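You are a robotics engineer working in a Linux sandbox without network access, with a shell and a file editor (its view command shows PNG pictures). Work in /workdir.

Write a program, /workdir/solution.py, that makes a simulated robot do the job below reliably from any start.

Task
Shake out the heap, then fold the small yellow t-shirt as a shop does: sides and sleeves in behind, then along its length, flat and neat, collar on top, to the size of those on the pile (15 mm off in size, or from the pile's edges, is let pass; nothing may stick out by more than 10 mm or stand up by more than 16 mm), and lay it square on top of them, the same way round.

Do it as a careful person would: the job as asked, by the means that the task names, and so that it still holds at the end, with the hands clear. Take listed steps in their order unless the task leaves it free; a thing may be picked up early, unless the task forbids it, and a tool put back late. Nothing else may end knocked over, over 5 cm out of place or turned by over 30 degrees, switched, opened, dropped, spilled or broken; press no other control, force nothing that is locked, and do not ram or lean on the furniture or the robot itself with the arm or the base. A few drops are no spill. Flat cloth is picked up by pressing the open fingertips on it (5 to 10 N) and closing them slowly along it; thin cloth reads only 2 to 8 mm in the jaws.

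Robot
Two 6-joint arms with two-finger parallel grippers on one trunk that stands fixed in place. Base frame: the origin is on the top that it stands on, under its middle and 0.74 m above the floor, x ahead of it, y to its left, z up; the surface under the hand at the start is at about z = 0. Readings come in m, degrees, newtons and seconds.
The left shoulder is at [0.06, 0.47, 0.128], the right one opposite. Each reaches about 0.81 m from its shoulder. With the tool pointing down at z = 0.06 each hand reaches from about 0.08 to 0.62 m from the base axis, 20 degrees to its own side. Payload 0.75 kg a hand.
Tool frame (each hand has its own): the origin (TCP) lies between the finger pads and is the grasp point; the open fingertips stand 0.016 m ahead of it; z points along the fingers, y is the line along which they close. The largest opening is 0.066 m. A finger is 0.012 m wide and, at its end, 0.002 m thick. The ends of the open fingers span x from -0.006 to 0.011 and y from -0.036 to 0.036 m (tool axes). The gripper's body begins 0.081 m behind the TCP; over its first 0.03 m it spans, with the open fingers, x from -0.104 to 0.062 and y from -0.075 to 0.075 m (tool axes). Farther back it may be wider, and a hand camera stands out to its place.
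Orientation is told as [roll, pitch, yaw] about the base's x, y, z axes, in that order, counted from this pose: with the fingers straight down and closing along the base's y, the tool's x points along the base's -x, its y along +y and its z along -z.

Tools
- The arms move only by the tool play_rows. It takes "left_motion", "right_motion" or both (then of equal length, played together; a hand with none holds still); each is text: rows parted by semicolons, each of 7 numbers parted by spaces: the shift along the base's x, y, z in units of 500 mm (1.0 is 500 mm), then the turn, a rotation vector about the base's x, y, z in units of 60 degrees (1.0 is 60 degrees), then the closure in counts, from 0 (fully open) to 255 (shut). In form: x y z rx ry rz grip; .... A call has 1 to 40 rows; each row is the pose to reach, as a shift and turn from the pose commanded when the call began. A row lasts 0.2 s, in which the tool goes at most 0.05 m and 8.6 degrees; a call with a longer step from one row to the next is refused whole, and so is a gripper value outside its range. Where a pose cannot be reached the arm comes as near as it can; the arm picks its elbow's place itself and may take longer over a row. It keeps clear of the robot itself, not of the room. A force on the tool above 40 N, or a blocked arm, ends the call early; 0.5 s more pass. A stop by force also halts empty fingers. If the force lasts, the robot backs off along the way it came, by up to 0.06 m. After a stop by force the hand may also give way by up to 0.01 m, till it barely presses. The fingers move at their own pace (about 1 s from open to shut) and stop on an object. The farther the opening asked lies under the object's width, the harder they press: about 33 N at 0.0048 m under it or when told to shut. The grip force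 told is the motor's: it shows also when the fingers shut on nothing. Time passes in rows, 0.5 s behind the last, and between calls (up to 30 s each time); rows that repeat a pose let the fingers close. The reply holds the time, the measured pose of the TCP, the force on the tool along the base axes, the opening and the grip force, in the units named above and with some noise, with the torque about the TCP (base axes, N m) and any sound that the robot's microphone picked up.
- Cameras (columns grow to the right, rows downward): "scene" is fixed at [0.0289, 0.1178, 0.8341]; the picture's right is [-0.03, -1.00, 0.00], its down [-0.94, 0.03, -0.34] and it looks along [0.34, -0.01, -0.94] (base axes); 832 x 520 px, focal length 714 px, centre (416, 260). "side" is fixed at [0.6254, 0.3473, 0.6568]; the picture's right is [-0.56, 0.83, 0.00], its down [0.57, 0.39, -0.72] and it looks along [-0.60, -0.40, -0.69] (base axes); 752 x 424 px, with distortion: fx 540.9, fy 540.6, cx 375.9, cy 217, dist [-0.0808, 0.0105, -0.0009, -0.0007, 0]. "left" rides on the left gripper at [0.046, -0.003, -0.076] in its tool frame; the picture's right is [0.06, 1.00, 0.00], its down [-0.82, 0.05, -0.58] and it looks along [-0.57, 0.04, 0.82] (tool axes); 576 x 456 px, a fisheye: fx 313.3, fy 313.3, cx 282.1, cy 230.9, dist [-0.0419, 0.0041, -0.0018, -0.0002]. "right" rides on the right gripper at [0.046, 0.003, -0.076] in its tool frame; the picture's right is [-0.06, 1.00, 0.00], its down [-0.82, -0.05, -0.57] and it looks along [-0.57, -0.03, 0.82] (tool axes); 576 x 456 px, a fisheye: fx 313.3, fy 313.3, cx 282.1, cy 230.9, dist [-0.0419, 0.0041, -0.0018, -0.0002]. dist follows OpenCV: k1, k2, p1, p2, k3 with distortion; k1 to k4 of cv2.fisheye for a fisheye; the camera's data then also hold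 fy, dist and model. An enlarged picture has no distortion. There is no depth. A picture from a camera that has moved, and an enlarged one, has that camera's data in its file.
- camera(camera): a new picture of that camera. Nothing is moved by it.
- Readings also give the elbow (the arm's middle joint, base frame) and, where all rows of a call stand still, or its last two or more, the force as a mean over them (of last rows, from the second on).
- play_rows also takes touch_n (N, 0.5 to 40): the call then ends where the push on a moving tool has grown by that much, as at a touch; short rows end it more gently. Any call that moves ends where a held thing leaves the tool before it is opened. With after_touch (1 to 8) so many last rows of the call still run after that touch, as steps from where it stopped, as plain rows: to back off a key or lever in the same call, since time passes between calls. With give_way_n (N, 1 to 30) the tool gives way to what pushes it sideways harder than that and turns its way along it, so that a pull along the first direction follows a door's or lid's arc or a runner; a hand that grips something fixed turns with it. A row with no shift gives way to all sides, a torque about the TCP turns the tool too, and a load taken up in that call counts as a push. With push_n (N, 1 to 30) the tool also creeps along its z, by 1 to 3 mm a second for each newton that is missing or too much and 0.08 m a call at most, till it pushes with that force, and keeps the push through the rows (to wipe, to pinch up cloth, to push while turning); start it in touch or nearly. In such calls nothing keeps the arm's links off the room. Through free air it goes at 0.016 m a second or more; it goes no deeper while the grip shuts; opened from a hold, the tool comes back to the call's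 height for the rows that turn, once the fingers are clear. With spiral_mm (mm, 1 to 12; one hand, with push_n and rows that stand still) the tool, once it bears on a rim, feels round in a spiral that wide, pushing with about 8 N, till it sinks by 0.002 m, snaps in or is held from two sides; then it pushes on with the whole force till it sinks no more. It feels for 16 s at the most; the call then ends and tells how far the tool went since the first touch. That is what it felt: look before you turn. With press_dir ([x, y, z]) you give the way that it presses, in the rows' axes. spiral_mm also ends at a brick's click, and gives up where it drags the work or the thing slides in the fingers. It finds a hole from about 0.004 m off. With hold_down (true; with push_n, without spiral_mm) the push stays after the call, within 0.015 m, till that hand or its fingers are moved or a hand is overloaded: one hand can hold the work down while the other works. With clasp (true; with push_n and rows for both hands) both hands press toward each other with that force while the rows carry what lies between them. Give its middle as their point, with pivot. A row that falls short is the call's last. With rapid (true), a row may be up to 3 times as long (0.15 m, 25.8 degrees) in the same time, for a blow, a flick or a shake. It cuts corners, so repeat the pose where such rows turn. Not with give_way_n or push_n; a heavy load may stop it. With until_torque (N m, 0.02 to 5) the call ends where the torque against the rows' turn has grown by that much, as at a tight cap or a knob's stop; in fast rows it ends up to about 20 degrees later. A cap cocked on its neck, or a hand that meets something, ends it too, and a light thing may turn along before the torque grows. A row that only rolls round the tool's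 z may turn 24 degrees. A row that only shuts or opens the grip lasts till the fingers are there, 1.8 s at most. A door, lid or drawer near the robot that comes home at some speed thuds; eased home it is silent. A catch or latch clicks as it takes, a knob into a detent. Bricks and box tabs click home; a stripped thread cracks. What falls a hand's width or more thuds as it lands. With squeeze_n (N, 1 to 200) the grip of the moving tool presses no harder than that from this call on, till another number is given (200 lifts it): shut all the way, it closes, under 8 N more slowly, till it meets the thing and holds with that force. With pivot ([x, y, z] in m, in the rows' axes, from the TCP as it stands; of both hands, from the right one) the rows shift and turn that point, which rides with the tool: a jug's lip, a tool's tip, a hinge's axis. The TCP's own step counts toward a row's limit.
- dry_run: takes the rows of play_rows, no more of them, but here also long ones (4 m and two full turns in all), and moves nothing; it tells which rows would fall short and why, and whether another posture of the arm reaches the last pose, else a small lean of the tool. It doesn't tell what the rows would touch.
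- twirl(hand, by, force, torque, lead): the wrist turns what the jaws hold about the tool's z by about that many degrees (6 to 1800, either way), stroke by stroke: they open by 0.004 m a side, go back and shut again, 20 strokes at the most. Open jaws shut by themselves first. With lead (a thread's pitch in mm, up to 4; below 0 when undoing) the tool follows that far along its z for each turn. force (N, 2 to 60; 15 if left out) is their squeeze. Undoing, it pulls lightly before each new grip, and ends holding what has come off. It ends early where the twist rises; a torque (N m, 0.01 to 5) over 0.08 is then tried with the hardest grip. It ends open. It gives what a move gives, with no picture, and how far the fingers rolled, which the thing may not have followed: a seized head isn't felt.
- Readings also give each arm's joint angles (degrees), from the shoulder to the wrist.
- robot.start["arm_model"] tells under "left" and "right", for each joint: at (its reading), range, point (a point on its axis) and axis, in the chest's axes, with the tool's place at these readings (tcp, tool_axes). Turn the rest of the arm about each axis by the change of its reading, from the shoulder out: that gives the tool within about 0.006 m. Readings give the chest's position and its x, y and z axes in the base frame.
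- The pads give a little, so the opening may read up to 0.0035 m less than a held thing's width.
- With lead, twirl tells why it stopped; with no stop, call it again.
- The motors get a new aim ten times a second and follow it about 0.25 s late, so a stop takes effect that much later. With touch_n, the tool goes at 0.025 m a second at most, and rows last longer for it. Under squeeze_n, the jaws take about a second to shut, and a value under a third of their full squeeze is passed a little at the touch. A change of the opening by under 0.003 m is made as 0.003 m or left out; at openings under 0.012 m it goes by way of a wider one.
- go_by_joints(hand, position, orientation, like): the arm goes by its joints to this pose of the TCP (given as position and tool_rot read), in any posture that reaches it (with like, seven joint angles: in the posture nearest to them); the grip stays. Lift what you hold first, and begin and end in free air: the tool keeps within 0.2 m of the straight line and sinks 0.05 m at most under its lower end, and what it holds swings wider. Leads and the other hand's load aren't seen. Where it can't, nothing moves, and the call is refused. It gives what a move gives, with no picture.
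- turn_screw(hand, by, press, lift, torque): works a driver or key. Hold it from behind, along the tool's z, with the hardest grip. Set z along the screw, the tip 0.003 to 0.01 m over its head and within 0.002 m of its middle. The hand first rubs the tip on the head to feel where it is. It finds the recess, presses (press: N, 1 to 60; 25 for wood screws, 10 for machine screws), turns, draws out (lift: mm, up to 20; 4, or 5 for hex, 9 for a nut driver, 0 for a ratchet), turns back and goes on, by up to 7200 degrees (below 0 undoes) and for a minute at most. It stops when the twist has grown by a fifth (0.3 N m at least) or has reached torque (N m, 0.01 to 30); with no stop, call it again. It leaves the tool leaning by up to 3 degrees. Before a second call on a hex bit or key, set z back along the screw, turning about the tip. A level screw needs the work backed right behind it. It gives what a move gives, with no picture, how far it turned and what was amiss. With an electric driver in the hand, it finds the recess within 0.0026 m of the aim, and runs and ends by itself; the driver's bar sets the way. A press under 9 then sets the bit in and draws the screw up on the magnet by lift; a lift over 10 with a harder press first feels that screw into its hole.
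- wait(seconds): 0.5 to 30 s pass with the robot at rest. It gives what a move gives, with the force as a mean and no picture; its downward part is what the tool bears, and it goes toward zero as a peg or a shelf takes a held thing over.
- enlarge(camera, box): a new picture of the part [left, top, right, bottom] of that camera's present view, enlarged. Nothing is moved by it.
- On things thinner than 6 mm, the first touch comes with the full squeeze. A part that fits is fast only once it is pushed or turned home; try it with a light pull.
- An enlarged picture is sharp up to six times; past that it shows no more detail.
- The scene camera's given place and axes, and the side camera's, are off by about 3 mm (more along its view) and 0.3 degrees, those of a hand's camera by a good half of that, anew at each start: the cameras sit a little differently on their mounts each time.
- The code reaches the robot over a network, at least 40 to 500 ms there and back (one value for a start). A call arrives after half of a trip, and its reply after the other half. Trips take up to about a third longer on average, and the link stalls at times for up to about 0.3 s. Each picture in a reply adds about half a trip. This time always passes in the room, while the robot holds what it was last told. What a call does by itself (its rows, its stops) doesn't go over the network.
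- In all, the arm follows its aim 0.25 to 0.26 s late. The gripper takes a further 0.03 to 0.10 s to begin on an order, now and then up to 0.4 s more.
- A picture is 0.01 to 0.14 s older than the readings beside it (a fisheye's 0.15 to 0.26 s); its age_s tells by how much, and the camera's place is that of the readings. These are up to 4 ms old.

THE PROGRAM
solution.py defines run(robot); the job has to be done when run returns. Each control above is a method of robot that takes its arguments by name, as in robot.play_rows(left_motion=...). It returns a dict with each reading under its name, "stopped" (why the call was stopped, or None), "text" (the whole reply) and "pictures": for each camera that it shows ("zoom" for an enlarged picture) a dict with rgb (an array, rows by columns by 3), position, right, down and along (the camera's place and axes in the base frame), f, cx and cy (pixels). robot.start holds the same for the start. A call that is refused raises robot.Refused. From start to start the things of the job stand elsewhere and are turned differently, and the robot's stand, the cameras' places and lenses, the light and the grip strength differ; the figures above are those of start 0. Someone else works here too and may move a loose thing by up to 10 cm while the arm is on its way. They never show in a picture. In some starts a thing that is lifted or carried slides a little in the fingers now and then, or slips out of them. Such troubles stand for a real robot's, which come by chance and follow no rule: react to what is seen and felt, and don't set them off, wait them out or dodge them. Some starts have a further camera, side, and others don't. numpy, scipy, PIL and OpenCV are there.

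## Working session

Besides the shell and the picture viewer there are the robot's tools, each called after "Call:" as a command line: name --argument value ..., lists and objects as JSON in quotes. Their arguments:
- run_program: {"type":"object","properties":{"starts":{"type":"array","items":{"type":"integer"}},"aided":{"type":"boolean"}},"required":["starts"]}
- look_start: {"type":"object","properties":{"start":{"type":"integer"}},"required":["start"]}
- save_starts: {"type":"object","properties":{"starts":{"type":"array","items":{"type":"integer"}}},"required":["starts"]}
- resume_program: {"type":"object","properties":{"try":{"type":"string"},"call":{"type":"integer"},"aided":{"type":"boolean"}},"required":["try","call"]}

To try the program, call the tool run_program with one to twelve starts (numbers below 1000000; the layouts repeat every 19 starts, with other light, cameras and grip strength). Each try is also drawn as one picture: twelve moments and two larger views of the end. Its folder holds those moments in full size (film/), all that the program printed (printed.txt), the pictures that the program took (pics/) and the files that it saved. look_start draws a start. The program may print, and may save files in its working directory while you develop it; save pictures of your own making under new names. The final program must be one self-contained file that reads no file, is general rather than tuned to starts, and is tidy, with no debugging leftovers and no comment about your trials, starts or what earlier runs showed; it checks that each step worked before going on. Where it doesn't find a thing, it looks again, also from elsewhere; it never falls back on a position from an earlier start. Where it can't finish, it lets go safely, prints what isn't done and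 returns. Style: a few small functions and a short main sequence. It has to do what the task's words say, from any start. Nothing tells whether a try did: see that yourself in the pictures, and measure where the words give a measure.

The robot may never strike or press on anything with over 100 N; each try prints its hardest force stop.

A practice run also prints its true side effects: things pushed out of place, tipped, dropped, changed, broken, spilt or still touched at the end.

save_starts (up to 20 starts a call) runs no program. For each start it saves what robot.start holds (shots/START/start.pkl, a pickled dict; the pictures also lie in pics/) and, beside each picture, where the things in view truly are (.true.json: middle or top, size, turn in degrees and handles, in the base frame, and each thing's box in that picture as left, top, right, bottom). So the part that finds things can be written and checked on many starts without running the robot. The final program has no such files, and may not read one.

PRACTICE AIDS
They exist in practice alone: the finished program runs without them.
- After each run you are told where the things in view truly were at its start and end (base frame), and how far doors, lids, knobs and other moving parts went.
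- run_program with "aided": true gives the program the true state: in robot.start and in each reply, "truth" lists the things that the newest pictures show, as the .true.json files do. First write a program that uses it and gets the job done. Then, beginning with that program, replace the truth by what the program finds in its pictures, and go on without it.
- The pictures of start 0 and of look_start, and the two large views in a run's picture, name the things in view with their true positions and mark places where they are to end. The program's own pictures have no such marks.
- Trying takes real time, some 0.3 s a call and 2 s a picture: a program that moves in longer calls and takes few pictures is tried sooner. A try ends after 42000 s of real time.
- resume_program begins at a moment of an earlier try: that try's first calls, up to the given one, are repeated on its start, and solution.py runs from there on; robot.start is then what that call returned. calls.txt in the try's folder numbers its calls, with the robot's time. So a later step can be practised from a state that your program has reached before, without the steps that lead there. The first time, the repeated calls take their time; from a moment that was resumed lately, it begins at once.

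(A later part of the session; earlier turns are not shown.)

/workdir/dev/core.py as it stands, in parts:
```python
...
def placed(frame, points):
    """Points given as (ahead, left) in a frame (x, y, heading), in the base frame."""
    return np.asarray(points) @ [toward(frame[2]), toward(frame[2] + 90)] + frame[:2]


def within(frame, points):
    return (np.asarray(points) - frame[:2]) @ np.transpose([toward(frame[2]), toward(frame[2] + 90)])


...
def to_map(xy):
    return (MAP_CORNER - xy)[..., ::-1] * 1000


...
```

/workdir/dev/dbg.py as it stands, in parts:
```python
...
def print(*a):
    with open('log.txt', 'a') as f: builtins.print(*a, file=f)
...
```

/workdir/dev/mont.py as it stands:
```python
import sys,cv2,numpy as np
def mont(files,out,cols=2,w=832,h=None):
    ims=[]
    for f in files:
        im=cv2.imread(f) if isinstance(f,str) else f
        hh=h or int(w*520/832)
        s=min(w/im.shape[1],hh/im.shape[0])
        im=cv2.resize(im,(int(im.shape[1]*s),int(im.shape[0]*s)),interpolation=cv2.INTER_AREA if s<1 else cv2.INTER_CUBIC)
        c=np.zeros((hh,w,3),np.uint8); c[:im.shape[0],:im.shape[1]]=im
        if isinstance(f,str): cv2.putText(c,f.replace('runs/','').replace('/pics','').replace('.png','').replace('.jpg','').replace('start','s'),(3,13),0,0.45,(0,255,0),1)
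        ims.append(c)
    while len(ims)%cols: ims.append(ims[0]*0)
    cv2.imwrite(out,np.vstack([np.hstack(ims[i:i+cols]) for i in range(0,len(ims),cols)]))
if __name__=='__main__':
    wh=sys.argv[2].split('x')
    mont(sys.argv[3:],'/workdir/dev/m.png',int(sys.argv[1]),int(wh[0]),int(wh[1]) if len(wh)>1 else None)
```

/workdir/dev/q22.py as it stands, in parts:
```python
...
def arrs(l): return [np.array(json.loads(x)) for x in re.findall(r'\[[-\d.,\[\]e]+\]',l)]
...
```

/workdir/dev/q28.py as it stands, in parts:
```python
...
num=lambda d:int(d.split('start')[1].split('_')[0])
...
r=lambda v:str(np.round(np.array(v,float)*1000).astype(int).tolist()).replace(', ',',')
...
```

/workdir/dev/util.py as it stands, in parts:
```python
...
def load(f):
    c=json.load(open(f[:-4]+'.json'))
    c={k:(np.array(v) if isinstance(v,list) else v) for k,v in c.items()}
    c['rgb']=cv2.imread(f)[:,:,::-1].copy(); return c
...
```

Call:
run_program --starts '[1983,2106,3829,3929,3987,5701,5835,5969,6506,6782,7042,3952]' --aided true

```text
start 1983: the program ran to its end; ended at 304 s after 137 calls; force stops 0; side effects: none; picture: runs/028_start1983/film.png
truly, at the start (base frame, m): small yellow t-shirt middle [0.337, 0.096, 0.023], its own corners (two of the hem, then the upper outer ends) [[0.302, 0.012, 0.002], [0.391, 0.035, 0.015], [0.441, 0.091, 0.01], [0.234, 0.125, 0.001]], the middle of its top edge [0.426, 0.164, 0.013], 24% lying open; lens fluid bottle middle [0.345, -0.217, 0.037], turned -90.0 degrees; white dropper nozzle middle [0.275, -0.217, 0.014], turned 90.0 degrees; blue dropper cap middle [0.21, -0.217, 0.01], turned 90.0 degrees; folded green t-shirt middle [0.415, 0.385, 0.03], turned -104.0 degrees; folded orange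 t-shirt middle [0.42, 0.389, 0.01], turned -106.0 degrees; green tray middle [0.515, -0.31, 0.011], turned -90.0 degrees
truly, at the end (base frame, m): small yellow t-shirt middle [0.41, 0.391, 0.053], its own corners (two of the hem, then the upper outer ends) [[0.535, 0.411, 0.051], [0.473, 0.327, 0.046], [0.46, 0.376, 0.046], [0.422, 0.362, 0.059]], the middle of its top edge [0.497, 0.344, 0.043], 27% lying open; blue dropper cap middle [0.21, -0.217, 0.01], turned 90.0 degrees; white dropper nozzle middle [0.275, -0.217, 0.014], turned 90.0 degrees; lens fluid bottle middle [0.345, -0.217, 0.037], turned -90.0 degrees; red cloth middle [0.301, -0.399, 0.017], its own corners [[0.217, -0.335, 0.01], [0.269, -0.381, 0.001], [0.283, -0.527, 0.001], [0.404, -0.385, 0.001]], 29% lying open; folded green t-shirt middle [0.425, 0.384, 0.03], turned -113.0 degrees; green tray middle [0.515, -0.31, 0.011], turned -90.0 degrees; folded orange t-shirt middle [0.424, 0.386, 0.01], turned -114.0 degrees

start 2106: the program ran to its end; ended at 331 s after 152 calls; force stops 1, the hardest at 48 N; side effects: none; picture: runs/028_start2106/film.png
truly, at the start (base frame, m): small yellow t-shirt middle [0.346, 0.108, 0.025], its own corners (two of the hem, then the upper outer ends) [[0.316, 0.096, 0.001], [0.286, 0.022, 0.002], [0.274, 0.07, 0.005], [0.394, 0.145, 0.008]], the middle of its top edge [0.237, 0.109, 0.002], 25% lying open; lens fluid bottle middle [0.345, -0.217, 0.037], turned -90.0 degrees; white dropper nozzle middle [0.275, -0.217, 0.014], turned 90.0 degrees; blue dropper cap middle [0.21, -0.217, 0.01], turned 90.0 degrees; green tray middle [0.515, -0.31, 0.011], turned -90.0 degrees; folded green t-shirt middle [0.434, 0.465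, 0.03], turned -114.0 degrees; red cloth middle [0.301, -0.399, 0.017], its own corners [[0.217, -0.335, 0.01], [0.269, -0.381, 0.001], [0.283, -0.527, 0.001], [0.403, -0.385, 0.001]], 29% lying open; folded orange t-shirt middle [0.437, 0.467, 0.01], turned -117.0 degrees
truly, at the end (base frame, m): small yellow t-shirt middle [0.443, 0.461, 0.054], its own corners (two of the hem, then the upper outer ends) [[0.534, 0.426, 0.048], [0.503, 0.39, 0.051], [0.497, 0.48, 0.049], [0.447, 0.439, 0.053]], the middle of its top edge [0.531, 0.421, 0.05], 25% lying open; blue dropper cap middle [0.21, -0.217, 0.01], turned 90.0 degrees; white dropper nozzle middle [0.275, -0.217, 0.014], turned 90.0 degrees; red cloth middle [0.301, -0.399, 0.017], its own corners [[0.217, -0.335, 0.01], [0.269, -0.381, 0.001], [0.283, -0.527, 0.001], [0.403, -0.385, 0.001]], 29% lying open; lens fluid bottle middle [0.345, -0.217, 0.037], turned -90.0 degrees; green tray middle [0.515, -0.31, 0.011], turned -90.0 degrees; folded green t-shirt middle [0.45, 0.459, 0.03], turned -123.0 degrees

start 3829: the program ran to its end; ended at 303 s after 137 calls; force stops 0; side effects: none; picture: runs/028_start3829/film.png
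truly, at the start (base frame, m): small yellow t-shirt middle [0.345, 0.106, 0.023], its own corners (two of the hem, then the upper outer ends) [[0.421, 0.056, 0.002], [0.414, 0.148, 0.015], [0.369, 0.206, 0.01], [0.296, 0.01, 0.001]], the middle of its top edge [0.294, 0.205, 0.013], 24% lying open; lens fluid bottle middle [0.345, -0.217, 0.037], turned -90.0 degrees; white dropper nozzle middle [0.275, -0.217, 0.014], turned 90.0 degrees; blue dropper cap middle [0.21, -0.217, 0.01], turned 90.0 degrees; folded green t-shirt middle [0.396, 0.43, 0.03], turned -60.0 degrees; folded orange t-shirt middle [0.397, 0.437, 0.01], turned -62.0 degrees; green tray middle [0.515, -0.31, 0.011], turned -90.0 degrees; red cloth middle [0.301, -0.399, 0.017], its own corners [[0.217, -0.335, 0.01], [0.269, -0.381, 0.001], [0.283, -0.527, 0.001], [0.404, -0.385, 0.001]], 29% lying open
truly, at the end (base frame, m): small yellow t-shirt middle [0.392, 0.423, 0.055], its own corners (two of the hem, then the upper outer ends) [[0.478, 0.469, 0.053], [0.49, 0.431, 0.052], [0.43, 0.467, 0.057], [0.411, 0.404, 0.06]], the middle of its top edge [0.48, 0.456, 0.053], 24% lying open; blue dropper cap middle [0.21, -0.217, 0.01], turned 90.0 degrees; white dropper nozzle middle [0.275, -0.217, 0.014], turned 90.0 degrees; red cloth middle [0.301, -0.399, 0.017], its own corners [[0.217, -0.335, 0.01], [0.269, -0.381, 0.001], [0.283, -0.527, 0.001], [0.404, -0.385, 0.001]], 29% lying open; lens fluid bottle middle [0.345, -0.217, 0.037], turned -90.0 degrees; green tray middle [0.515, -0.31, 0.011], turned -90.0 degrees; folded green t-shirt middle [0.396, 0.428, 0.03], turned -66.0 degrees; folded orange t-shirt middle [0.396, 0.436, 0.01], turned -68.0 degrees; nylon glide ring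 middle [0.12, -0.645, 0.006], turned 90.0 degrees

start 3929: the program ran to its end; ended at 385 s after 156 calls; force stops 0; side effects: none; picture: runs/028_start3929/film.png
truly, at the start (base frame, m): small yellow t-shirt middle [0.338, 0.114, 0.023], its own corners (two of the hem, then the upper outer ends) [[0.414, 0.165, 0.002], [0.327, 0.194, 0.014], [0.255, 0.176, 0.01], [0.407, 0.032, 0.001]], the middle of its top edge [0.227, 0.106, 0.013], 24% lying open; lens fluid bottle middle [0.345, -0.217, 0.037], turned -90.0 degrees; white dropper nozzle middle [0.275, -0.217, 0.014], turned 90.0 degrees; folded green t-shirt middle [0.385, 0.462, 0.03], turned -105.0 degrees; blue dropper cap middle [0.21, -0.217, 0.01], turned 90.0 degrees; folded orange t-shirt middle [0.389, 0.466, 0.01], turned -107.0 degrees; green tray middle [0.515, -0.31, 0.011], turned -90.0 degrees; red cloth middle [0.301, -0.399, 0.017], its own corners [[0.217, -0.335, 0.01], [0.269, -0.381, 0.001], [0.283, -0.527, 0.001], [0.404, -0.385, 0.001]], 29% lying open
truly, at the end (base frame, m): small yellow t-shirt middle [0.374, 0.463, 0.052], its own corners (two of the hem, then the upper outer ends) [[0.468, 0.452, 0.047], [0.439, 0.396, 0.048], [0.427, 0.485, 0.049], [0.406, 0.407, 0.055]], the middle of its top edge [0.464, 0.426, 0.045], 27% lying open; blue dropper cap middle [0.21, -0.217, 0.01], turned 90.0 degrees; white dropper nozzle middle [0.275, -0.217, 0.014], turned 90.0 degrees; red cloth middle [0.301, -0.399, 0.017], its own corners [[0.217, -0.335, 0.01], [0.269, -0.381, 0.001], [0.283, -0.527, 0.001], [0.404, -0.385, 0.001]], 29% lying open; lens fluid bottle middle [0.345, -0.217, 0.037], turned -90.0 degrees; green tray middle [0.515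, -0.31, 0.011], turned -90.0 degrees; folded green t-shirt middle [0.377, 0.463, 0.03], turned -113.0 degrees; folded orange t-shirt middle [0.378, 0.462, 0.01], turned -115.0 degrees

start 3987: the program ran to its end; ended at 343 s after 148 calls; force stops 0; side effects: none; picture: runs/028_start3987/film.png
truly, at the start (base frame, m): small yellow t-shirt middle [0.346, 0.108, 0.025], its own corners (two of the hem, then the upper outer ends) [[0.316, 0.096, 0.001], [0.286, 0.022, 0.002], [0.274, 0.07, 0.005], [0.394, 0.146, 0.008]], the middle of its top edge [0.237, 0.109, 0.002], 25% lying open; lens fluid bottle middle [0.345, -0.217, 0.037], turned -90.0 degrees; white dropper nozzle middle [0.275, -0.217, 0.014], turned 90.0 degrees; blue dropper cap middle [0.21, -0.217, 0.01], turned 90.0 degrees; folded green t-shirt middle [0.434, 0.466, 0.03], turned -114.0 degrees; folded orange t-shirt middle [0.437, 0.467, 0.01], turned -117.0 degrees; green tray middle [0.515, -0.31, 0.011], turned -90.0 degrees; red cloth middle [0.301, -0.399, 0.017], its own corners [[0.217, -0.335, 0.01], [0.269, -0.381, 0.001], [0.283, -0.527, 0.001], [0.404, -0.385, 0.001]], 29% lying open
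truly, at the end (base frame, m): small yellow t-shirt middle [0.442, 0.47, 0.052], its own corners (two of the hem, then the upper outer ends) [[0.558, 0.456, 0.054], [0.491, 0.368, 0.052], [0.463, 0.446, 0.057], [0.434, 0.447, 0.052]], the middle of its top edge [0.534, 0.447, 0.047], 28% lying open; blue dropper cap middle [0.21, -0.217, 0.01], turned 90.0 degrees; white dropper nozzle middle [0.275, -0.217, 0.014], turned 90.0 degrees; red cloth middle [0.301, -0.399, 0.017], its own corners [[0.217, -0.335, 0.01], [0.269, -0.381, 0.001], [0.283, -0.527, 0.001], [0.404, -0.385, 0.001]], 29% lying open; lens fluid bottle middle [0.345, -0.217, 0.037], turned -90.0 degrees; green tray middle [0.515, -0.31, 0.011], turned -90.0 degrees; folded green t-shirt middle [0.44, 0.471, 0.03], turned -119.0 degrees

start 5701: the program ran to its end; ended at 296 s after 147 calls; force stops 0; side effects: none; picture: runs/028_start5701/film.png
truly, at the start (base frame, m): small yellow t-shirt middle [0.339, 0.095, 0.025], its own corners (two of the hem, then the upper outer ends) [[0.325, 0.123, 0.001], [0.249, 0.149, 0.002], [0.296, 0.164, 0.005], [0.379, 0.049, 0.008]], the middle of its top edge [0.332, 0.203, 0.002], 25% lying open; lens fluid bottle middle [0.345, -0.217, 0.037], turned -90.0 degrees; folded green t-shirt middle [0.355, 0.475, 0.03], turned -114.0 degrees; white dropper nozzle middle [0.275, -0.217, 0.014], turned 90.0 degrees; blue dropper cap middle [0.21, -0.217, 0.01], turned 90.0 degrees; folded orange t-shirt middle [0.358, 0.477, 0.01], turned -116.0 degrees; green tray middle [0.515, -0.31, 0.011], turned -90.0 degrees; red cloth middle [0.301, -0.399, 0.017], its own corners [[0.217, -0.335, 0.01], [0.269, -0.381, 0.001], [0.283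, -0.527, 0.001], [0.404, -0.385, 0.001]], 29% lying open
truly, at the end (base frame, m): small yellow t-shirt middle [0.34, 0.48, 0.054], its own corners (two of the hem, then the upper outer ends) [[0.422, 0.475, 0.044], [0.42, 0.408, 0.048], [0.412, 0.475, 0.058], [0.377, 0.477, 0.059]], the middle of its top edge [0.438, 0.453, 0.042], 26% lying open; blue dropper cap middle [0.21, -0.217, 0.01], turned 90.0 degrees; white dropper nozzle middle [0.275, -0.217, 0.014], turned 90.0 degrees; red cloth middle [0.301, -0.399, 0.017], its own corners [[0.217, -0.335, 0.01], [0.269, -0.381, 0.001], [0.283, -0.527, 0.001], [0.404, -0.385, 0.001]], 29% lying open; lens fluid bottle middle [0.345, -0.217, 0.037], turned -90.0 degrees; green tray middle [0.515, -0.31, 0.011], turned -90.0 degrees; folded green t-shirt middle [0.352, 0.49, 0.03], turned -113.0 degrees; folded orange t-shirt middle [0.351, 0.486, 0.01], turned -113.0 degrees

start 5835: the program ran to its end; ended at 348 s after 153 calls; force stops 0; side effects: none; picture: runs/028_start5835/film.png
truly, at the start (base frame, m): small yellow t-shirt middle [0.345, 0.106, 0.023], its own corners (two of the hem, then the upper outer ends) [[0.421, 0.055, 0.002], [0.414, 0.147, 0.014], [0.37, 0.206, 0.01], [0.296, 0.01, 0.001]], the middle of its top edge [0.294, 0.205, 0.013], 24% lying open; lens fluid bottle middle [0.345, -0.217, 0.037], turned -90.0 degrees; white dropper nozzle middle [0.275, -0.217, 0.014], turned 90.0 degrees; blue dropper cap middle [0.21, -0.217, 0.01], turned 90.0 degrees; folded green t-shirt middle [0.373, 0.451, 0.03], turned -103.0 degrees; folded orange t-shirt middle [0.377, 0.454, 0.01], turned -105.0 degrees; green tray middle [0.515, -0.31, 0.011], turned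 -90.0 degrees; red cloth middle [0.301, -0.399, 0.017], its own corners [[0.217, -0.335, 0.01], [0.269, -0.381, 0.001], [0.283, -0.527, 0.001], [0.403, -0.385, 0.001]], 29% lying open
truly, at the end (base frame, m): small yellow t-shirt middle [0.356, 0.451, 0.052], its own corners (two of the hem, then the upper outer ends) [[0.448, 0.485, 0.046], [0.424, 0.374, 0.053], [0.418, 0.433, 0.049], [0.395, 0.406, 0.055]], the middle of its top edge [0.459, 0.452, 0.041], 30% lying open; blue dropper cap middle [0.21, -0.217, 0.01], turned 90.0 degrees; white dropper nozzle middle [0.275, -0.217, 0.014], turned 90.0 degrees; red cloth middle [0.301, -0.399, 0.017], its own corners [[0.217, -0.335, 0.01], [0.269, -0.381, 0.001], [0.283, -0.527, 0.001], [0.403, -0.385, 0.001]], 29% lying open; lens fluid bottle middle [0.345, -0.217, 0.037], turned -90.0 degrees; green tray middle [0.515, -0.31, 0.011], turned -90.0 degrees; folded green t-shirt middle [0.358, 0.453, 0.03], turned -104.0 degrees; folded orange t-shirt middle [0.359, 0.456, 0.01], turned -105.0 degrees

start 5969: the program ran to its end; ended at 369 s after 157 calls; force stops 0; side effects: none; picture: runs/028_start5969/film.png
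truly, at the start (base frame, m): small yellow t-shirt middle [0.335, 0.115, 0.023], its own corners (two of the hem, then the upper outer ends) [[0.392, 0.186, 0.002], [0.3, 0.187, 0.015], [0.238, 0.148, 0.01], [0.426, 0.058, 0.001]], the middle of its top edge [0.232, 0.073, 0.013], 24% lying open; lens fluid bottle middle [0.345, -0.217, 0.037], turned -90.0 degrees; white dropper nozzle middle [0.275, -0.217, 0.014], turned 90.0 degrees; blue dropper cap middle [0.21, -0.217, 0.01], turned 90.0 degrees; folded green t-shirt middle [0.324, 0.409, 0.03], turned -105.0 degrees; folded orange t-shirt middle [0.328, 0.412, 0.01], turned -108.0 degrees; green tray middle [0.515, -0.31, 0.011], turned -90.0 degrees; red cloth middle [0.301, -0.399, 0.017], its own corners [[0.217, -0.335, 0.01], [0.269, -0.381, 0.001], [0.283, -0.527, 0.001], [0.403, -0.385, 0.001]], 29% lying open
truly, at the end (base frame, m): small yellow t-shirt middle [0.316, 0.403, 0.052], its own corners (two of the hem, then the upper outer ends) [[0.411, 0.475, 0.05], [0.393, 0.361, 0.048], [0.384, 0.385, 0.048], [0.359, 0.369, 0.054]], the middle of its top edge [0.414, 0.392, 0.042], 28% lying open; blue dropper cap middle [0.21, -0.217, 0.01], turned 90.0 degrees; white dropper nozzle middle [0.275, -0.217, 0.014], turned 90.0 degrees; red cloth middle [0.301, -0.399, 0.017], its own corners [[0.217, -0.335, 0.01], [0.269, -0.381, 0.001], [0.283, -0.527, 0.001], [0.403, -0.385, 0.001]], 29% lying open; lens fluid bottle middle [0.345, -0.217, 0.037], turned -90.0 degrees; folded green t-shirt middle [0.324, 0.416, 0.03], turned -99.0 degrees; folded orange t-shirt middle [0.328, 0.417, 0.01], turned -99.0 degrees; green tray middle [0.515, -0.31, 0.011], turned -90.0 degrees

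start 6506: the program ran to its end; ended at 289 s after 150 calls; force stops 0; side effects: none; picture: runs/028_start6506/film.png
truly, at the start (base frame, m): small yellow t-shirt middle [0.33, 0.115, 0.025], its own corners (two of the hem, then the upper outer ends) [[0.347, 0.089, 0.001], [0.426, 0.074, 0.002], [0.382, 0.052, 0.005], [0.283, 0.154, 0.008]], the middle of its top edge [0.352, 0.009, 0.002], 25% lying open; folded green t-shirt middle [0.417, 0.479, 0.03], turned -89.0 degrees; lens fluid bottle middle [0.345, -0.217, 0.037], turned -90.0 degrees; white dropper nozzle middle [0.275, -0.217, 0.014], turned 90.0 degrees; folded orange t-shirt middle [0.423, 0.485, 0.01], turned -92.0 degrees; blue dropper cap middle [0.21, -0.217, 0.01], turned 90.0 degrees
truly, at the end (base frame, m): small yellow t-shirt middle [0.423, 0.481, 0.054], its own corners (two of the hem, then the upper outer ends) [[0.538, 0.515, 0.052], [0.494, 0.436, 0.048], [0.468, 0.484, 0.063], [0.429, 0.441, 0.054]], the middle of its top edge [0.523, 0.496, 0.05], 27% lying open; blue dropper cap middle [0.21, -0.217, 0.01], turned 90.0 degrees; white dropper nozzle middle [0.275, -0.217, 0.014], turned 90.0 degrees; lens fluid bottle middle [0.345, -0.217, 0.037], turned -90.0 degrees; red cloth middle [0.301, -0.399, 0.017], its own corners [[0.217, -0.335, 0.01], [0.269, -0.381, 0.001], [0.283, -0.527, 0.001], [0.403, -0.385, 0.001]], 29% lying open; green tray middle [0.515, -0.31, 0.011], turned -90.0 degrees; folded green t-shirt middle [0.43, 0.479, 0.03], turned -95.0 degrees; folded orange t-shirt middle [0.432, 0.48, 0.01], turned -95.0 degrees

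start 6782: the program ran to its end; ended at 319 s after 161 calls; force stops 0; side effects: none; picture: runs/028_start6782/film.png
truly, at the start (base frame, m): small yellow t-shirt middle [0.342, 0.096, 0.025], its own corners (two of the hem, then the upper outer ends) [[0.32, 0.119, 0.001], [0.24, 0.121, 0.002], [0.28, 0.15, 0.005], [0.394, 0.065, 0.008]], the middle of its top edge [0.303, 0.197, 0.002], 25% lying open; folded green t-shirt middle [0.339, 0.39, 0.03], turned -105.0 degrees; lens fluid bottle middle [0.345, -0.217, 0.037], turned -90.0 degrees; folded orange t-shirt middle [0.343, 0.393, 0.01], turned -107.0 degrees; white dropper nozzle middle [0.275, -0.217, 0.014], turned 90.0 degrees; blue dropper cap middle [0.21, -0.217, 0.01], turned 90.0 degrees; green tray middle [0.515, -0.31, 0.011], turned -90.0 degrees; red cloth middle [0.301, -0.399, 0.017], its own corners [[0.217, -0.335, 0.01], [0.269, -0.381, 0.001], [0.283, -0.527, 0.001], [0.403, -0.385, 0.001]], 29% lying open
truly, at the end (base frame, m): small yellow t-shirt middle [0.324, 0.396, 0.053], its own corners (two of the hem, then the upper outer ends) [[0.433, 0.434, 0.052], [0.396, 0.348, 0.046], [0.378, 0.385, 0.045], [0.355, 0.351, 0.057]], the middle of its top edge [0.408, 0.349, 0.042], 27% lying open; blue dropper cap middle [0.21, -0.217, 0.01], turned 90.0 degrees; white dropper nozzle middle [0.275, -0.217, 0.014], turned 90.0 degrees; lens fluid bottle middle [0.345, -0.217, 0.037], turned -90.0 degrees; red cloth middle [0.301, -0.399, 0.017], its own corners [[0.217, -0.335, 0.01], [0.269, -0.381, 0.001], [0.283, -0.527, 0.001], [0.403, -0.385, 0.001]], 29% lying open; folded green t-shirt middle [0.333, 0.395, 0.03], turned -110.0 degrees; folded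 orange t-shirt middle [0.335, 0.396, 0.01], turned -112.0 degrees; green tray middle [0.515, -0.31, 0.011], turned -90.0 degrees

start 7042: the program ran to its end; ended at 323 s after 117 calls; force stops 0; side effects: none; picture: runs/028_start7042/film.png
truly, at the start (base frame, m): small yellow t-shirt middle [0.329, 0.098, 0.023], its own corners (two of the hem, then the upper outer ends) [[0.239, 0.079, 0.002], [0.31, 0.019, 0.014], [0.383, 0.01, 0.01], [0.294, 0.199, 0.001]], the middle of its top edge [0.435, 0.064, 0.013], 24% lying open; folded green t-shirt middle [0.322, 0.454, 0.03], turned -95.0 degrees; folded orange t-shirt middle [0.327, 0.458, 0.01], turned -97.0 degrees; lens fluid bottle middle [0.345, -0.217, 0.037], turned -90.0 degrees; white dropper nozzle middle [0.275, -0.217, 0.014], turned 90.0 degrees; blue dropper cap middle [0.21, -0.217, 0.01], turned 90.0 degrees; green tray middle [0.515, -0.31, 0.011], turned -90.0 degrees; red cloth middle [0.301, -0.399, 0.017], its own corners [[0.217, -0.335, 0.01], [0.269, -0.381, 0.001], [0.283, -0.527, 0.001], [0.404, -0.385, 0.001]], 29% lying open
truly, at the end (base frame, m): small yellow t-shirt middle [0.479, 0.147, 0.014], its own corners (two of the hem, then the upper outer ends) [[0.301, 0.08, 0.019], [0.375, 0.081, 0.014], [0.587, 0.262, 0.012], [0.393, 0.182, 0.008]], the middle of its top edge [0.586, 0.193, 0.016], 42% lying open; folded green t-shirt middle [0.322, 0.454, 0.03], turned -95.0 degrees; folded orange t-shirt middle [0.327, 0.458, 0.01], turned -97.0 degrees; blue dropper cap middle [0.21, -0.217, 0.01], turned 90.0 degrees; white dropper nozzle middle [0.275, -0.217, 0.014], turned 90.0 degrees; red cloth middle [0.301, -0.399, 0.017], its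 own corners [[0.217, -0.335, 0.01], [0.269, -0.381, 0.001], [0.283, -0.527, 0.001], [0.404, -0.385, 0.001]], 29% lying open; lens fluid bottle middle [0.345, -0.217, 0.037], turned -90.0 degrees; green tray middle [0.515, -0.31, 0.011], turned -90.0 degrees; nylon glide ring middle [0.12, -0.645, 0.006], turned 90.0 degrees

start 3952: the program ran to its end; ended at 359 s after 183 calls; force stops 0; side effects: none; picture: runs/028_start3952/film.png
truly, at the start (base frame, m): small yellow t-shirt middle [0.334, 0.095, 0.023], its own corners (two of the hem, then the upper outer ends) [[0.269, 0.031, 0.002], [0.36, 0.019, 0.014], [0.426, 0.051, 0.01], [0.25, 0.163, 0.001]], the middle of its top edge [0.441, 0.124, 0.013], 24% lying open; lens fluid bottle middle [0.345, -0.217, 0.037], turned -90.0 degrees; white dropper nozzle middle [0.275, -0.217, 0.014], turned 90.0 degrees; blue dropper cap middle [0.21, -0.217, 0.01], turned 90.0 degrees; folded green t-shirt middle [0.339, 0.412, 0.03], turned -125.0 degrees; folded orange t-shirt middle [0.34, 0.416, 0.01], turned -128.0 degrees; red cloth middle [0.301, -0.399, 0.017], its own corners [[0.217, -0.335, 0.01], [0.269, -0.381, 0.001], [0.283, -0.527, 0.001], [0.403, -0.385, 0.001]], 29% lying open; green tray middle [0.515, -0.31, 0.011], turned -90.0 degrees
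truly, at the end (base frame, m): small yellow t-shirt middle [0.334, 0.409, 0.053], its own corners (two of the hem, then the upper outer ends) [[0.444, 0.385, 0.053], [0.4, 0.36, 0.051], [0.399, 0.432, 0.05], [0.328, 0.364, 0.059]], the middle of its top edge [0.425, 0.379, 0.05], 26% lying open; blue dropper cap middle [0.21, -0.217, 0.01], turned 90.0 degrees; white dropper nozzle middle [0.275, -0.217, 0.014], turned 90.0 degrees; red cloth middle [0.301, -0.399, 0.017], its own corners [[0.217, -0.335, 0.01], [0.269, -0.381, 0.001], [0.283, -0.527, 0.001], [0.403, -0.385, 0.001]], 29% lying open; lens fluid bottle middle [0.345, -0.217, 0.037], turned -90.0 degrees; folded green t-shirt middle [0.341, 0.41, 0.03], turned -117.0 degrees; folded orange t-shirt middle [0.341, 0.409, 0.01], turned -118.0 degrees; green tray middle [0.515, -0.31, 0.011], turned -90.0 degrees; nylon glide ring middle [0.12, -0.645, 0.006], turned 90.0 degrees
```

```bash
cd /workdir; python3 dev/q22.py 028 | grep -v FACE | cut -c1-230; python3 dev/q33.py 028 | cut -c1-170; python3 dev/q30.py 028 | cut -c1-80; grep -h '!!' runs/028_*/log.txt | cut -c1-200; grep sighted runs/028_*/log.txt | cut -c15-
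```

```text
== 1983 [0]
  147s 05  strip 0.002 [395,153] [143,147,151] w [138,145,148,148,151] neck -2 own [22,-7,19,-21]
  256s 10 [100,-90,85] packet [206,178] lo [-113,-91] hi [94,88] w [177,168,155] neck [86,-11] hem [[94,66],[69,-35]] top 0.079
       FAILED folded
== 2106 [0]
  168s 06  strip 0.003 [395,142] [137,139,141] w [138,138,140,139,141] neck 4 own [11,-4,0,-16]
  271s 11 [105,-83,74] packet [204,163] lo [-104,-82] hi [102,80] w [161,158,149] neck [86,12] hem [[86,18],[79,-28]] top 0.075
       FAILED folded
== 3829 [0]
  145s 05  strip 0.008 [393,155] [132,143,154] w [130,134,141,151,153] neck -8 own [5,-29,29,-31]
  253s 10  packet [205,149] lo [-103,-80] hi [108,79] w [145,146,147] neck [81,-9] hem [[86,3],[80,-36]] top 0.077
       FAILED folded
== 3929 [0]
  224s 07  strip 0.012 [409,156] [144,149,151] w [155,148,151,146,143] neck 2 own [6,-18,59,-44]
  340s 12 [108,-89,89] packet [206,181] lo [-100,-89] hi [106,92] w [180,164,153] neck [97,4] hem [[92,30],[87,-34]] top 0.069
== 3952 [0]
  27s 00  Taking a new hold: the cloth slipped from the fingers.
  215s 08  strip 0.004 [394,152] [141,145,148] w [144,144,146,147,149] neck 18 own [25,-3,44,-27]
  325s 14 [107,-72,80][107,-82,75] packet [207,163] lo [-100,-82] hi [107,81] w [162,156,144] neck [93,16] hem [[106,30],[79,-13]] top 0.073
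       FAILED folded
== 3987 [0]
  180s 06  strip 0.003 [396,147] [137,143,146] w [144,140,145,145,141] neck 10 own [24,0,-11,-22]
  292s 11 [106,-101,91] packet [203,198] lo [-98,-103] hi [108,95] w [195,174,154] neck [84,26] hem [[101,45],[85,-64]] top 0.07
       FAILED folded
== 5701 [0]
  142s 05  strip 0.002 [394,146] [133,140,146] w [145,141,139,140,134] neck -6 own [-1,-20,29,32]
  260s 11 [123,-74,83][111,-89,74] packet [210,174] lo [-109,-89] hi [110,81] w [168,162,147] neck [98,-4] hem [[76,10],[98,-52]] top 0.078
       FAILED folded
== 5835 [0]
  144s 05  strip 0.004 [395,158] [149,153,157] w [149,150,153,156,153] neck 0 own [11,-38,35,-34]
  254s 10 [101,-97,98] packet [210,201] lo [-108,-98] hi [104,102] w [200,181,161] neck [96,28] hem [[82,53],[82,-61]] top 0.071
       FAILED folded
== 5969 [0]
  190s 06  strip 0.003 [393,154] [136,144,153] w [133,139,143,149,153] neck -10 own [26,-17,36,-25]
  325s 12 [104,-81,105][103,-97,85] packet [206,186] lo [-105,-97] hi [106,91] w [187,171,155] neck [96,-9] hem [[78,73],[81,-43]] top 0.074
== 6506 [0]
  135s 05  strip 0.002 [389,163] [141,150,161] w [143,143,148,156,162] neck 21 own [39,-25,-2,-34]
  244s 11 [99,-94,91][104,-83,87] packet [209,175] lo [-107,-84] hi [107,90] w [168,166,155] neck [92,32] hem [[105,52],[68,-30]] top 0.073
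       FAILED collar
== 6782 [0]
  172s 06  strip 0.004 [390,151] [141,145,147] w [140,143,145,147,147] neck -11 own [28,2,9,-20]
  284s 12 [97,-78,91][100,-91,84] packet [206,179] lo [-108,-87] hi [99,92] w [175,160,146] neck [89,-18] hem [[84,70],[78,-24]] top 0.072
== 7042 [0]
  163s 05  strip 0.009 [390,172] [149,153,171] w [171,156,151,151,151] neck -31 own [18,-18,9,-9]
  163s 05  Shaking out again: the sides are not folded in evenly.
  310s 11  Taking a new hold: the heap stays bunched.
  323s 11     CAPPED
28 1983 skew 18 neck -13 hem 6 n0 -2 w0 151 W [178,206] dx 4 [34 -1] 0.0 roll -1 -1 [14,32,-9] [12,32,-5] [13,34,23] [10,32,-11]
28 2106 skew -18 neck 10 hem -8 n0 2 w0 144 W [163,204] dx 8 [34  7] 0.5 roll -4 1 [14,34,2] [13,33,8] [12,31,13] [17,32,3]
28 3829 skew -3 neck -7 hem -10 n0 -8 w0 148 W [149,205] dx 3 [35 -6] 3.8 roll 3 -1 [10,34,-5] [10,32,6] [11,32,0] [6,33,-13]
28 3929 skew 2 neck 2 hem 4 n0 2 w0 156 W [181,206] dx 8 [31  0] 2.7 roll 1 -1 [17,33,-6] [12,33,6] [11,30,11] [13,34,-6]
28 3952 skew -9 neck 6 hem -2 n0 11 w0 147 W [163,207] dx 6 [34 -5] 0.5 roll 2 1 [18,34,-16] [14,33,-4] [9,33,17] [10,36,-13]
28 3987 skew -32 neck 10 hem -22 n0 12 w0 151 W [198,203] dx 6 [35  7] -0.3 roll -4 2 [19,31,2] [11,32,20] [13,33,13] [11,34,3]
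28 5701 skew -19 neck 15 hem -4 n0 -9 w0 145 W [174,210] dx 12 [32  6] 2.0 roll 0 3 [17,33,0] [12,30,14] [13,32,11] [15,32,0]
28 5835 skew -7 neck 23 hem 17 n0 10 w0 156 W [201,210] dx 8 [32  7] -0.2 roll 1 3 [13,33,4] [10,30,17] [11,33,11] [12,31,0]
28 5969 skew 22 neck 7 hem 29 n0 1 w0 150 W [186,206] dx 9 [32  1] 0.0 roll -2 -1 [14,35,-12] [14,34,17] [13,34,9] [12,31,-8]
28 6506 skew 6 neck -8 hem -2 n0 34 w0 154 W [175,209] dx 6 [33  6] -3.7 roll 1 -2 [17,35,-2] [14,36,8] [8,33,27] [11,31,-5]
28 6782 skew 18 neck -9 hem 9 n0 -9 w0 149 W [179,206] dx 4 [34 -6] 2.6 roll 1 -2 [15,35,-15] [16,34,-9] [11,33,11] [7,35,-13]
028 1983 far-neck 8 hem-neck [8,-16] [(68, 3.2)] 0.079
028 2106 far-neck 17 hem-neck [0,-7] [(64, 10.4)] 0.075
028 3829 far-neck 26 hem-neck [5,-1] [(36, 2.2), (70, 8.0)] 0.077
028 3929 far-neck 9 hem-neck [-6,-11] [(69, 9.5)] 0.069
028 3952 far-neck 14 hem-neck [13,-14] [(70, 7.9)] 0.073
028 3987 far-neck 24 hem-neck [17,0] [(54, 1.8), (68, 6.8)] 0.07
028 5701 far-neck 12 hem-neck [-21,1] [(84, 1.7)] 0.078
028 5835 far-neck 8 hem-neck [-15,-15] [(68, 3.2)] 0.071
028 5969 far-neck 10 hem-neck [-18,-16] [(65, 6.0)] 0.074
028 6506 far-neck 15 hem-neck [13,-24] [(64, 7.4)] 0.073
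028 6782 far-neck 11 hem-neck [-5,-11] [(48, 3.0), (62, 9.9)] 0.072
#131 291.2s/2715 return_pile/push_pile | l [235,272,170] e[-15,5,-161] F[-1,2,5] w64.8 !! stopped in row 5 (left hand): the force on the tool passed its limit at 48 N (the readings are from after the 
1983/log.txt:   sighted left [0.003,0.005] 0.832
1983/log.txt:   sighted right [0.008,-0.008] 0.865
2106/log.txt:   sighted left [0.008,0.004] 0.83
2106/log.txt:   sighted right [0.02,-0.005] 0.86
3829/log.txt:   sighted left [0.003,0.001] 0.838
3829/log.txt:   sighted right [0.001,-0.008] 0.851
3929/log.txt:   sighted left [-0.007,-0.003] 0.796
3929/log.txt:   sighted right [0.002,-0.011] 0.887
3952/log.txt:   sighted left [-0.004,0.0] 0.838
3952/log.txt:   sighted right [-0.006,-0.01] 0.872
3987/log.txt:   sighted left [0.01,0.002] 0.83
3987/log.txt:   sighted right [0.022,-0.008] 0.857
5701/log.txt:   sighted left [-0.005,0.006] 0.838
5701/log.txt:   sighted right [0.006,-0.001] 0.875
5835/log.txt:   sighted left [0.004,0.001] 0.837
5835/log.txt:   sighted right [0.016,-0.006] 0.873
5969/log.txt:   sighted left [0.006,0.002] 0.85
5969/log.txt:   sighted right [0.015,-0.005] 0.866
6506/log.txt:   sighted left [-0.009,-0.002] 0.809
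6506/log.txt:   sighted right [0.0,-0.016] 0.877
6782/log.txt:   sighted left [0.002,0.002] 0.867
6782/log.txt:   sighted right [-0.004,-0.003] 0.815
```

View /workdir/dev/m.png

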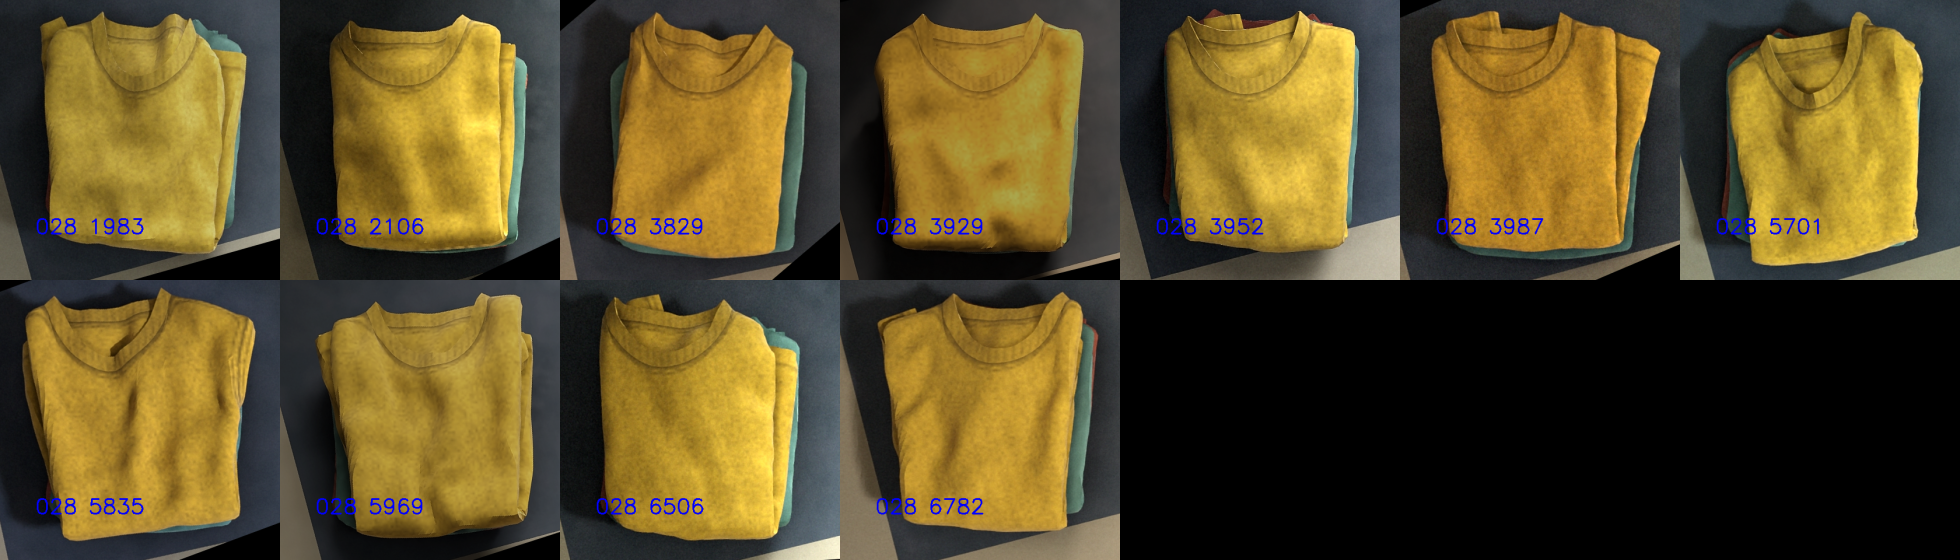

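```bash
cd /workdir; python3 - <<'EOF'
import json,glob
for i in (0,3,7):
    T=json.load(open(glob.glob(f'shots/{i}/pics/*scene.true.json')[0])); T=T if isinstance(T,list) else T.get('things',T)
    for t in T:
        if 't-shirt' in t['name']: print(i,json.dumps(t)[:900])
EOF
ls runs/028_start3929/pics | tail -8; cat dev/q28.py | head -20
```

```text
0 {"name": "small yellow t-shirt", "centre": [0.334, 0.095, 0.023], "corners": [[0.283, -0.011, 0.004], [0.433, 0.041, 0.022], [0.442, 0.134, 0.012], [0.239, 0.17, 0.005]], "top_z": 0.059, "own_corners": [[0.269, 0.032, 0.002], [0.36, 0.019, 0.014], [0.426, 0.051, 0.01], [0.25, 0.163, 0.001]], "lies_open": 0.24, "neck": [0.441, 0.124, 0.013], "box": [351, 181, 522, 348]}
0 {"name": "folded green t-shirt", "centre": [0.339, 0.412, 0.03], "size": [0.18, 0.199, 0.02], "yaw": -125.0, "tilt": 0, "foot_top_z": [0.02, 0.041], "box": [65, 212, 254, 355]}
0 {"name": "folded orange t-shirt", "centre": [0.34, 0.416, 0.01], "size": [0.18, 0.199, 0.02], "yaw": -128.0, "tilt": 0, "foot_top_z": [-0.002, 0.022], "box": [190, 223, 256, 324]}
3 {"name": "small yellow t-shirt", "centre": [0.335, 0.115, 0.023], "corners": [[0.23, 0.157, 0.022], [0.249, 0.054, 0.003], [0.438, 0.052, 0.005], [0.363, 0.236, 0.014]], "top_z": 0.059, "own_corners": [[0.392, 0.186, 0.002], [0.3, 0.188, 0.015], [0.238, 0.148, 0.01], [0.426, 0.058, 0.001]], "lies_open": 0.24, "neck": [0.231, 0.073, 0.013], "box": [337, 146, 500, 312]}
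3 {"name": "folded green t-shirt", "centre": [0.324, 0.409, 0.03], "size": [0.18, 0.199, 0.02], "yaw": -105.0, "tilt": 0, "foot_top_z": [0.02, 0.041], "box": [109, 149, 278, 319]}
3 {"name": "folded orange t-shirt", "centre": [0.328, 0.412, 0.01], "size": [0.18, 0.199, 0.02], "yaw": -108.0, "tilt": 0, "foot_top_z": [-0.002, 0.022], "box": [111, 148, 279, 265]}
7 {"name": "small yellow t-shirt", "centre": [0.338, 0.096, 0.023], "corners": [[0.221, 0.128, 0.005], [0.344, -0.028, 0.014], [0.45, 0.084, 0.022], [0.403, 0.177, 0.003]], "top_z": 0.059, "own_corners": [[0.302, 0.011, 0.002], [0.391, 0.035, 0.015], [0.441, 0.09, 0.01], [0.234, 0.125, 0.001]], "lies_open": 0.24, "neck": [0.426, 0.164, 0.013], "box": [356, 187, 524, 369]}
7 {"name": "folded green t-shirt", "centre": [0.416, 0.385, 0.03], "size": [0.18, 0.199, 0.02], "yaw": -104.0, "tilt": 0, "foot_top_z": [0.02, 0.041], "box": [102, 154, 269, 298]}
7 {"name": "folded orange t-shirt", "centre": [0.42, 0.389, 0.01], "size": [0.18, 0.199, 0.02], "yaw": -106.0, "tilt": 0, "foot_top_z": [-0.002, 0.022], "box": [154, 187, 270, 300]}
180_scene.json
180_scene.png
181_zoom.json
181_zoom.png
182_side.json
182_side.png
183_zoom.json
183_zoom.png
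import sys,glob,re,json,numpy as np,cv2
sys.path.insert(0,'.')
import solution as S
from solution import within,placed
num=lambda d:int(d.split('start')[1].split('_')[0])
def arrs(l): return [np.array(json.loads(x)) for x in re.findall(r'\[[-\d.,\[\]e]+\]',l)]
r=lambda v:str(np.round(np.array(v,float)*1000).astype(int).tolist()).replace(', ',',')
def patch(out):
    m=np.zeros(S.GRID.shape[:2],'u1'); cv2.fillPoly(m,[np.round(S.to_map(out)).astype('i4')],1); return S.Patch(m>0)
if __name__=='__main__':
 for run in sys.argv[1:]:
  for d in sorted(glob.glob(f'runs/{run}_start*'),key=num):
    L=open(d+'/log.txt').read().split('\n')
    for i,l in enumerate(L):
        if l.startswith('   truth'): own,neck=arrs(l)[:2]
        if l.startswith('   top'): f=d+f'/out{l.split()[0][3:]}.npy'
        if l.startswith('   strip '):
            P=patch(np.load(f)); strip,size=S.bounds(P,0)
            shifts=np.mgrid[0.17:0.22:0.002,-0.04:0.04:0.002].reshape(2,-1).T
            pts=S.SHIRT.parts['collar']; pts=pts[abs(pts[:,1])<.062]
```

View /workdir/runs/028_start3929/film.png

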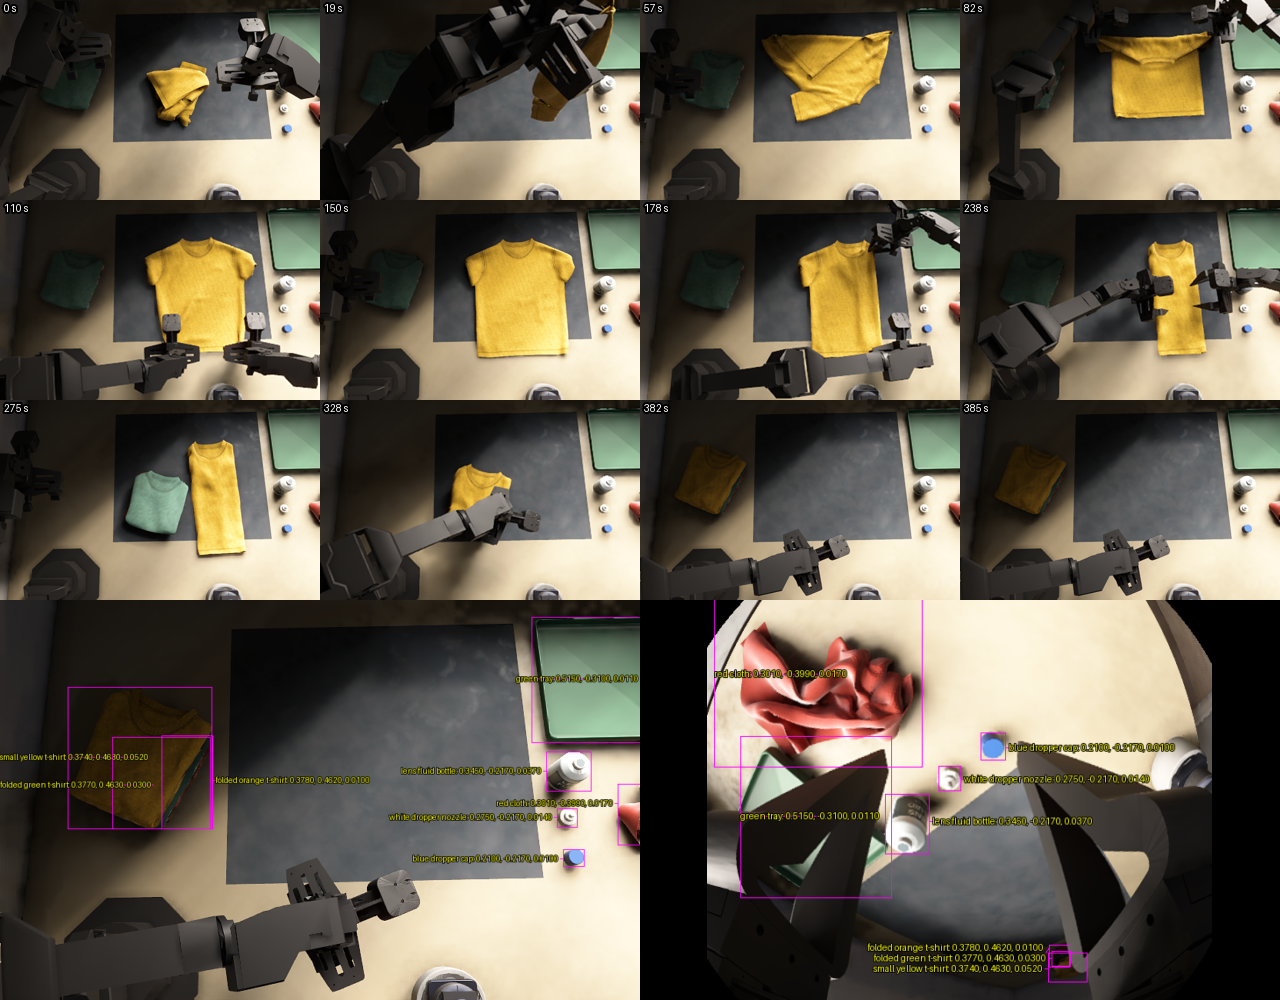

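```bash
cd /workdir; cat > dev/q37.py <<'EOF'
from q30 import *
ims=[]
for d in sorted(glob.glob('runs/028_start*'),key=num):
    L=open(d+'/log.txt').read().split('\n')
    for i,l in enumerate(L):
        if l.startswith('   truepile') and 'BOX' not in l and arrs(l)[0][1]<.25:
            tp=arrs(l)[0]; k=L[i+1].split()[0][3:]; q=within(tp,np.load(d+f'/out{k}.npy')); est=arrs(L[i+2])[0]
            print(num(d),r(q.min(0)),r(q.max(0)),r(np.ptp(q,axis=0)),r(within(tp,est[:2])),round(est[2]-tp[2],1))
            im=cv2.imread(d+f'/top{k}.jpg'); g=placed(est,np.dstack(np.mgrid[.12:-.12:-.0005,.12:-.12:-.0005])); uv=S.to_map(g)-(260,30)
            v=cv2.remap(im,uv.astype('f4'),None,cv2.INTER_CUBIC)*1.; ims.append(v*140/np.median(v[200:300,200:300,1]))
m=np.mean(ims,0).clip(0,255).astype('u1'); cv2.rectangle(m,(60,41),(420,439),(0,0,255),1); cv2.imwrite('dev/m.png',cv2.resize(m,None,fx=1.4,fy=1.4))
EOF
python3 dev/q37.py
```

```text
1983 [-102,-86] [94,91] [196,178] [-2,1] -0.1
2106 [-99,-88] [99,89] [197,177] [2,-1] 0.3
3829 [-97,-90] [100,88] [198,178] [5,-2] 1.6
3929 [-104,-92] [92,84] [196,176] [-4,-5] 0.1
3952 [-100,-92] [93,85] [193,177] [-3,-5] -0.5
3987 [-95,-90] [103,90] [198,180] [9,-2] 0.1
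5701 [-104,-88] [92,90] [195,178] [-5,-1] 1.7
5835 [-103,-91] [93,88] [197,179] [-1,-2] 0.9
5969 [-102,-86] [93,88] [195,174] [-2,0] -0.2
6506 [-102,-94] [95,84] [197,178] [-1,-7] -0.0
6782 [-102,-88] [94,88] [196,176] [-2,0] 0.7
```

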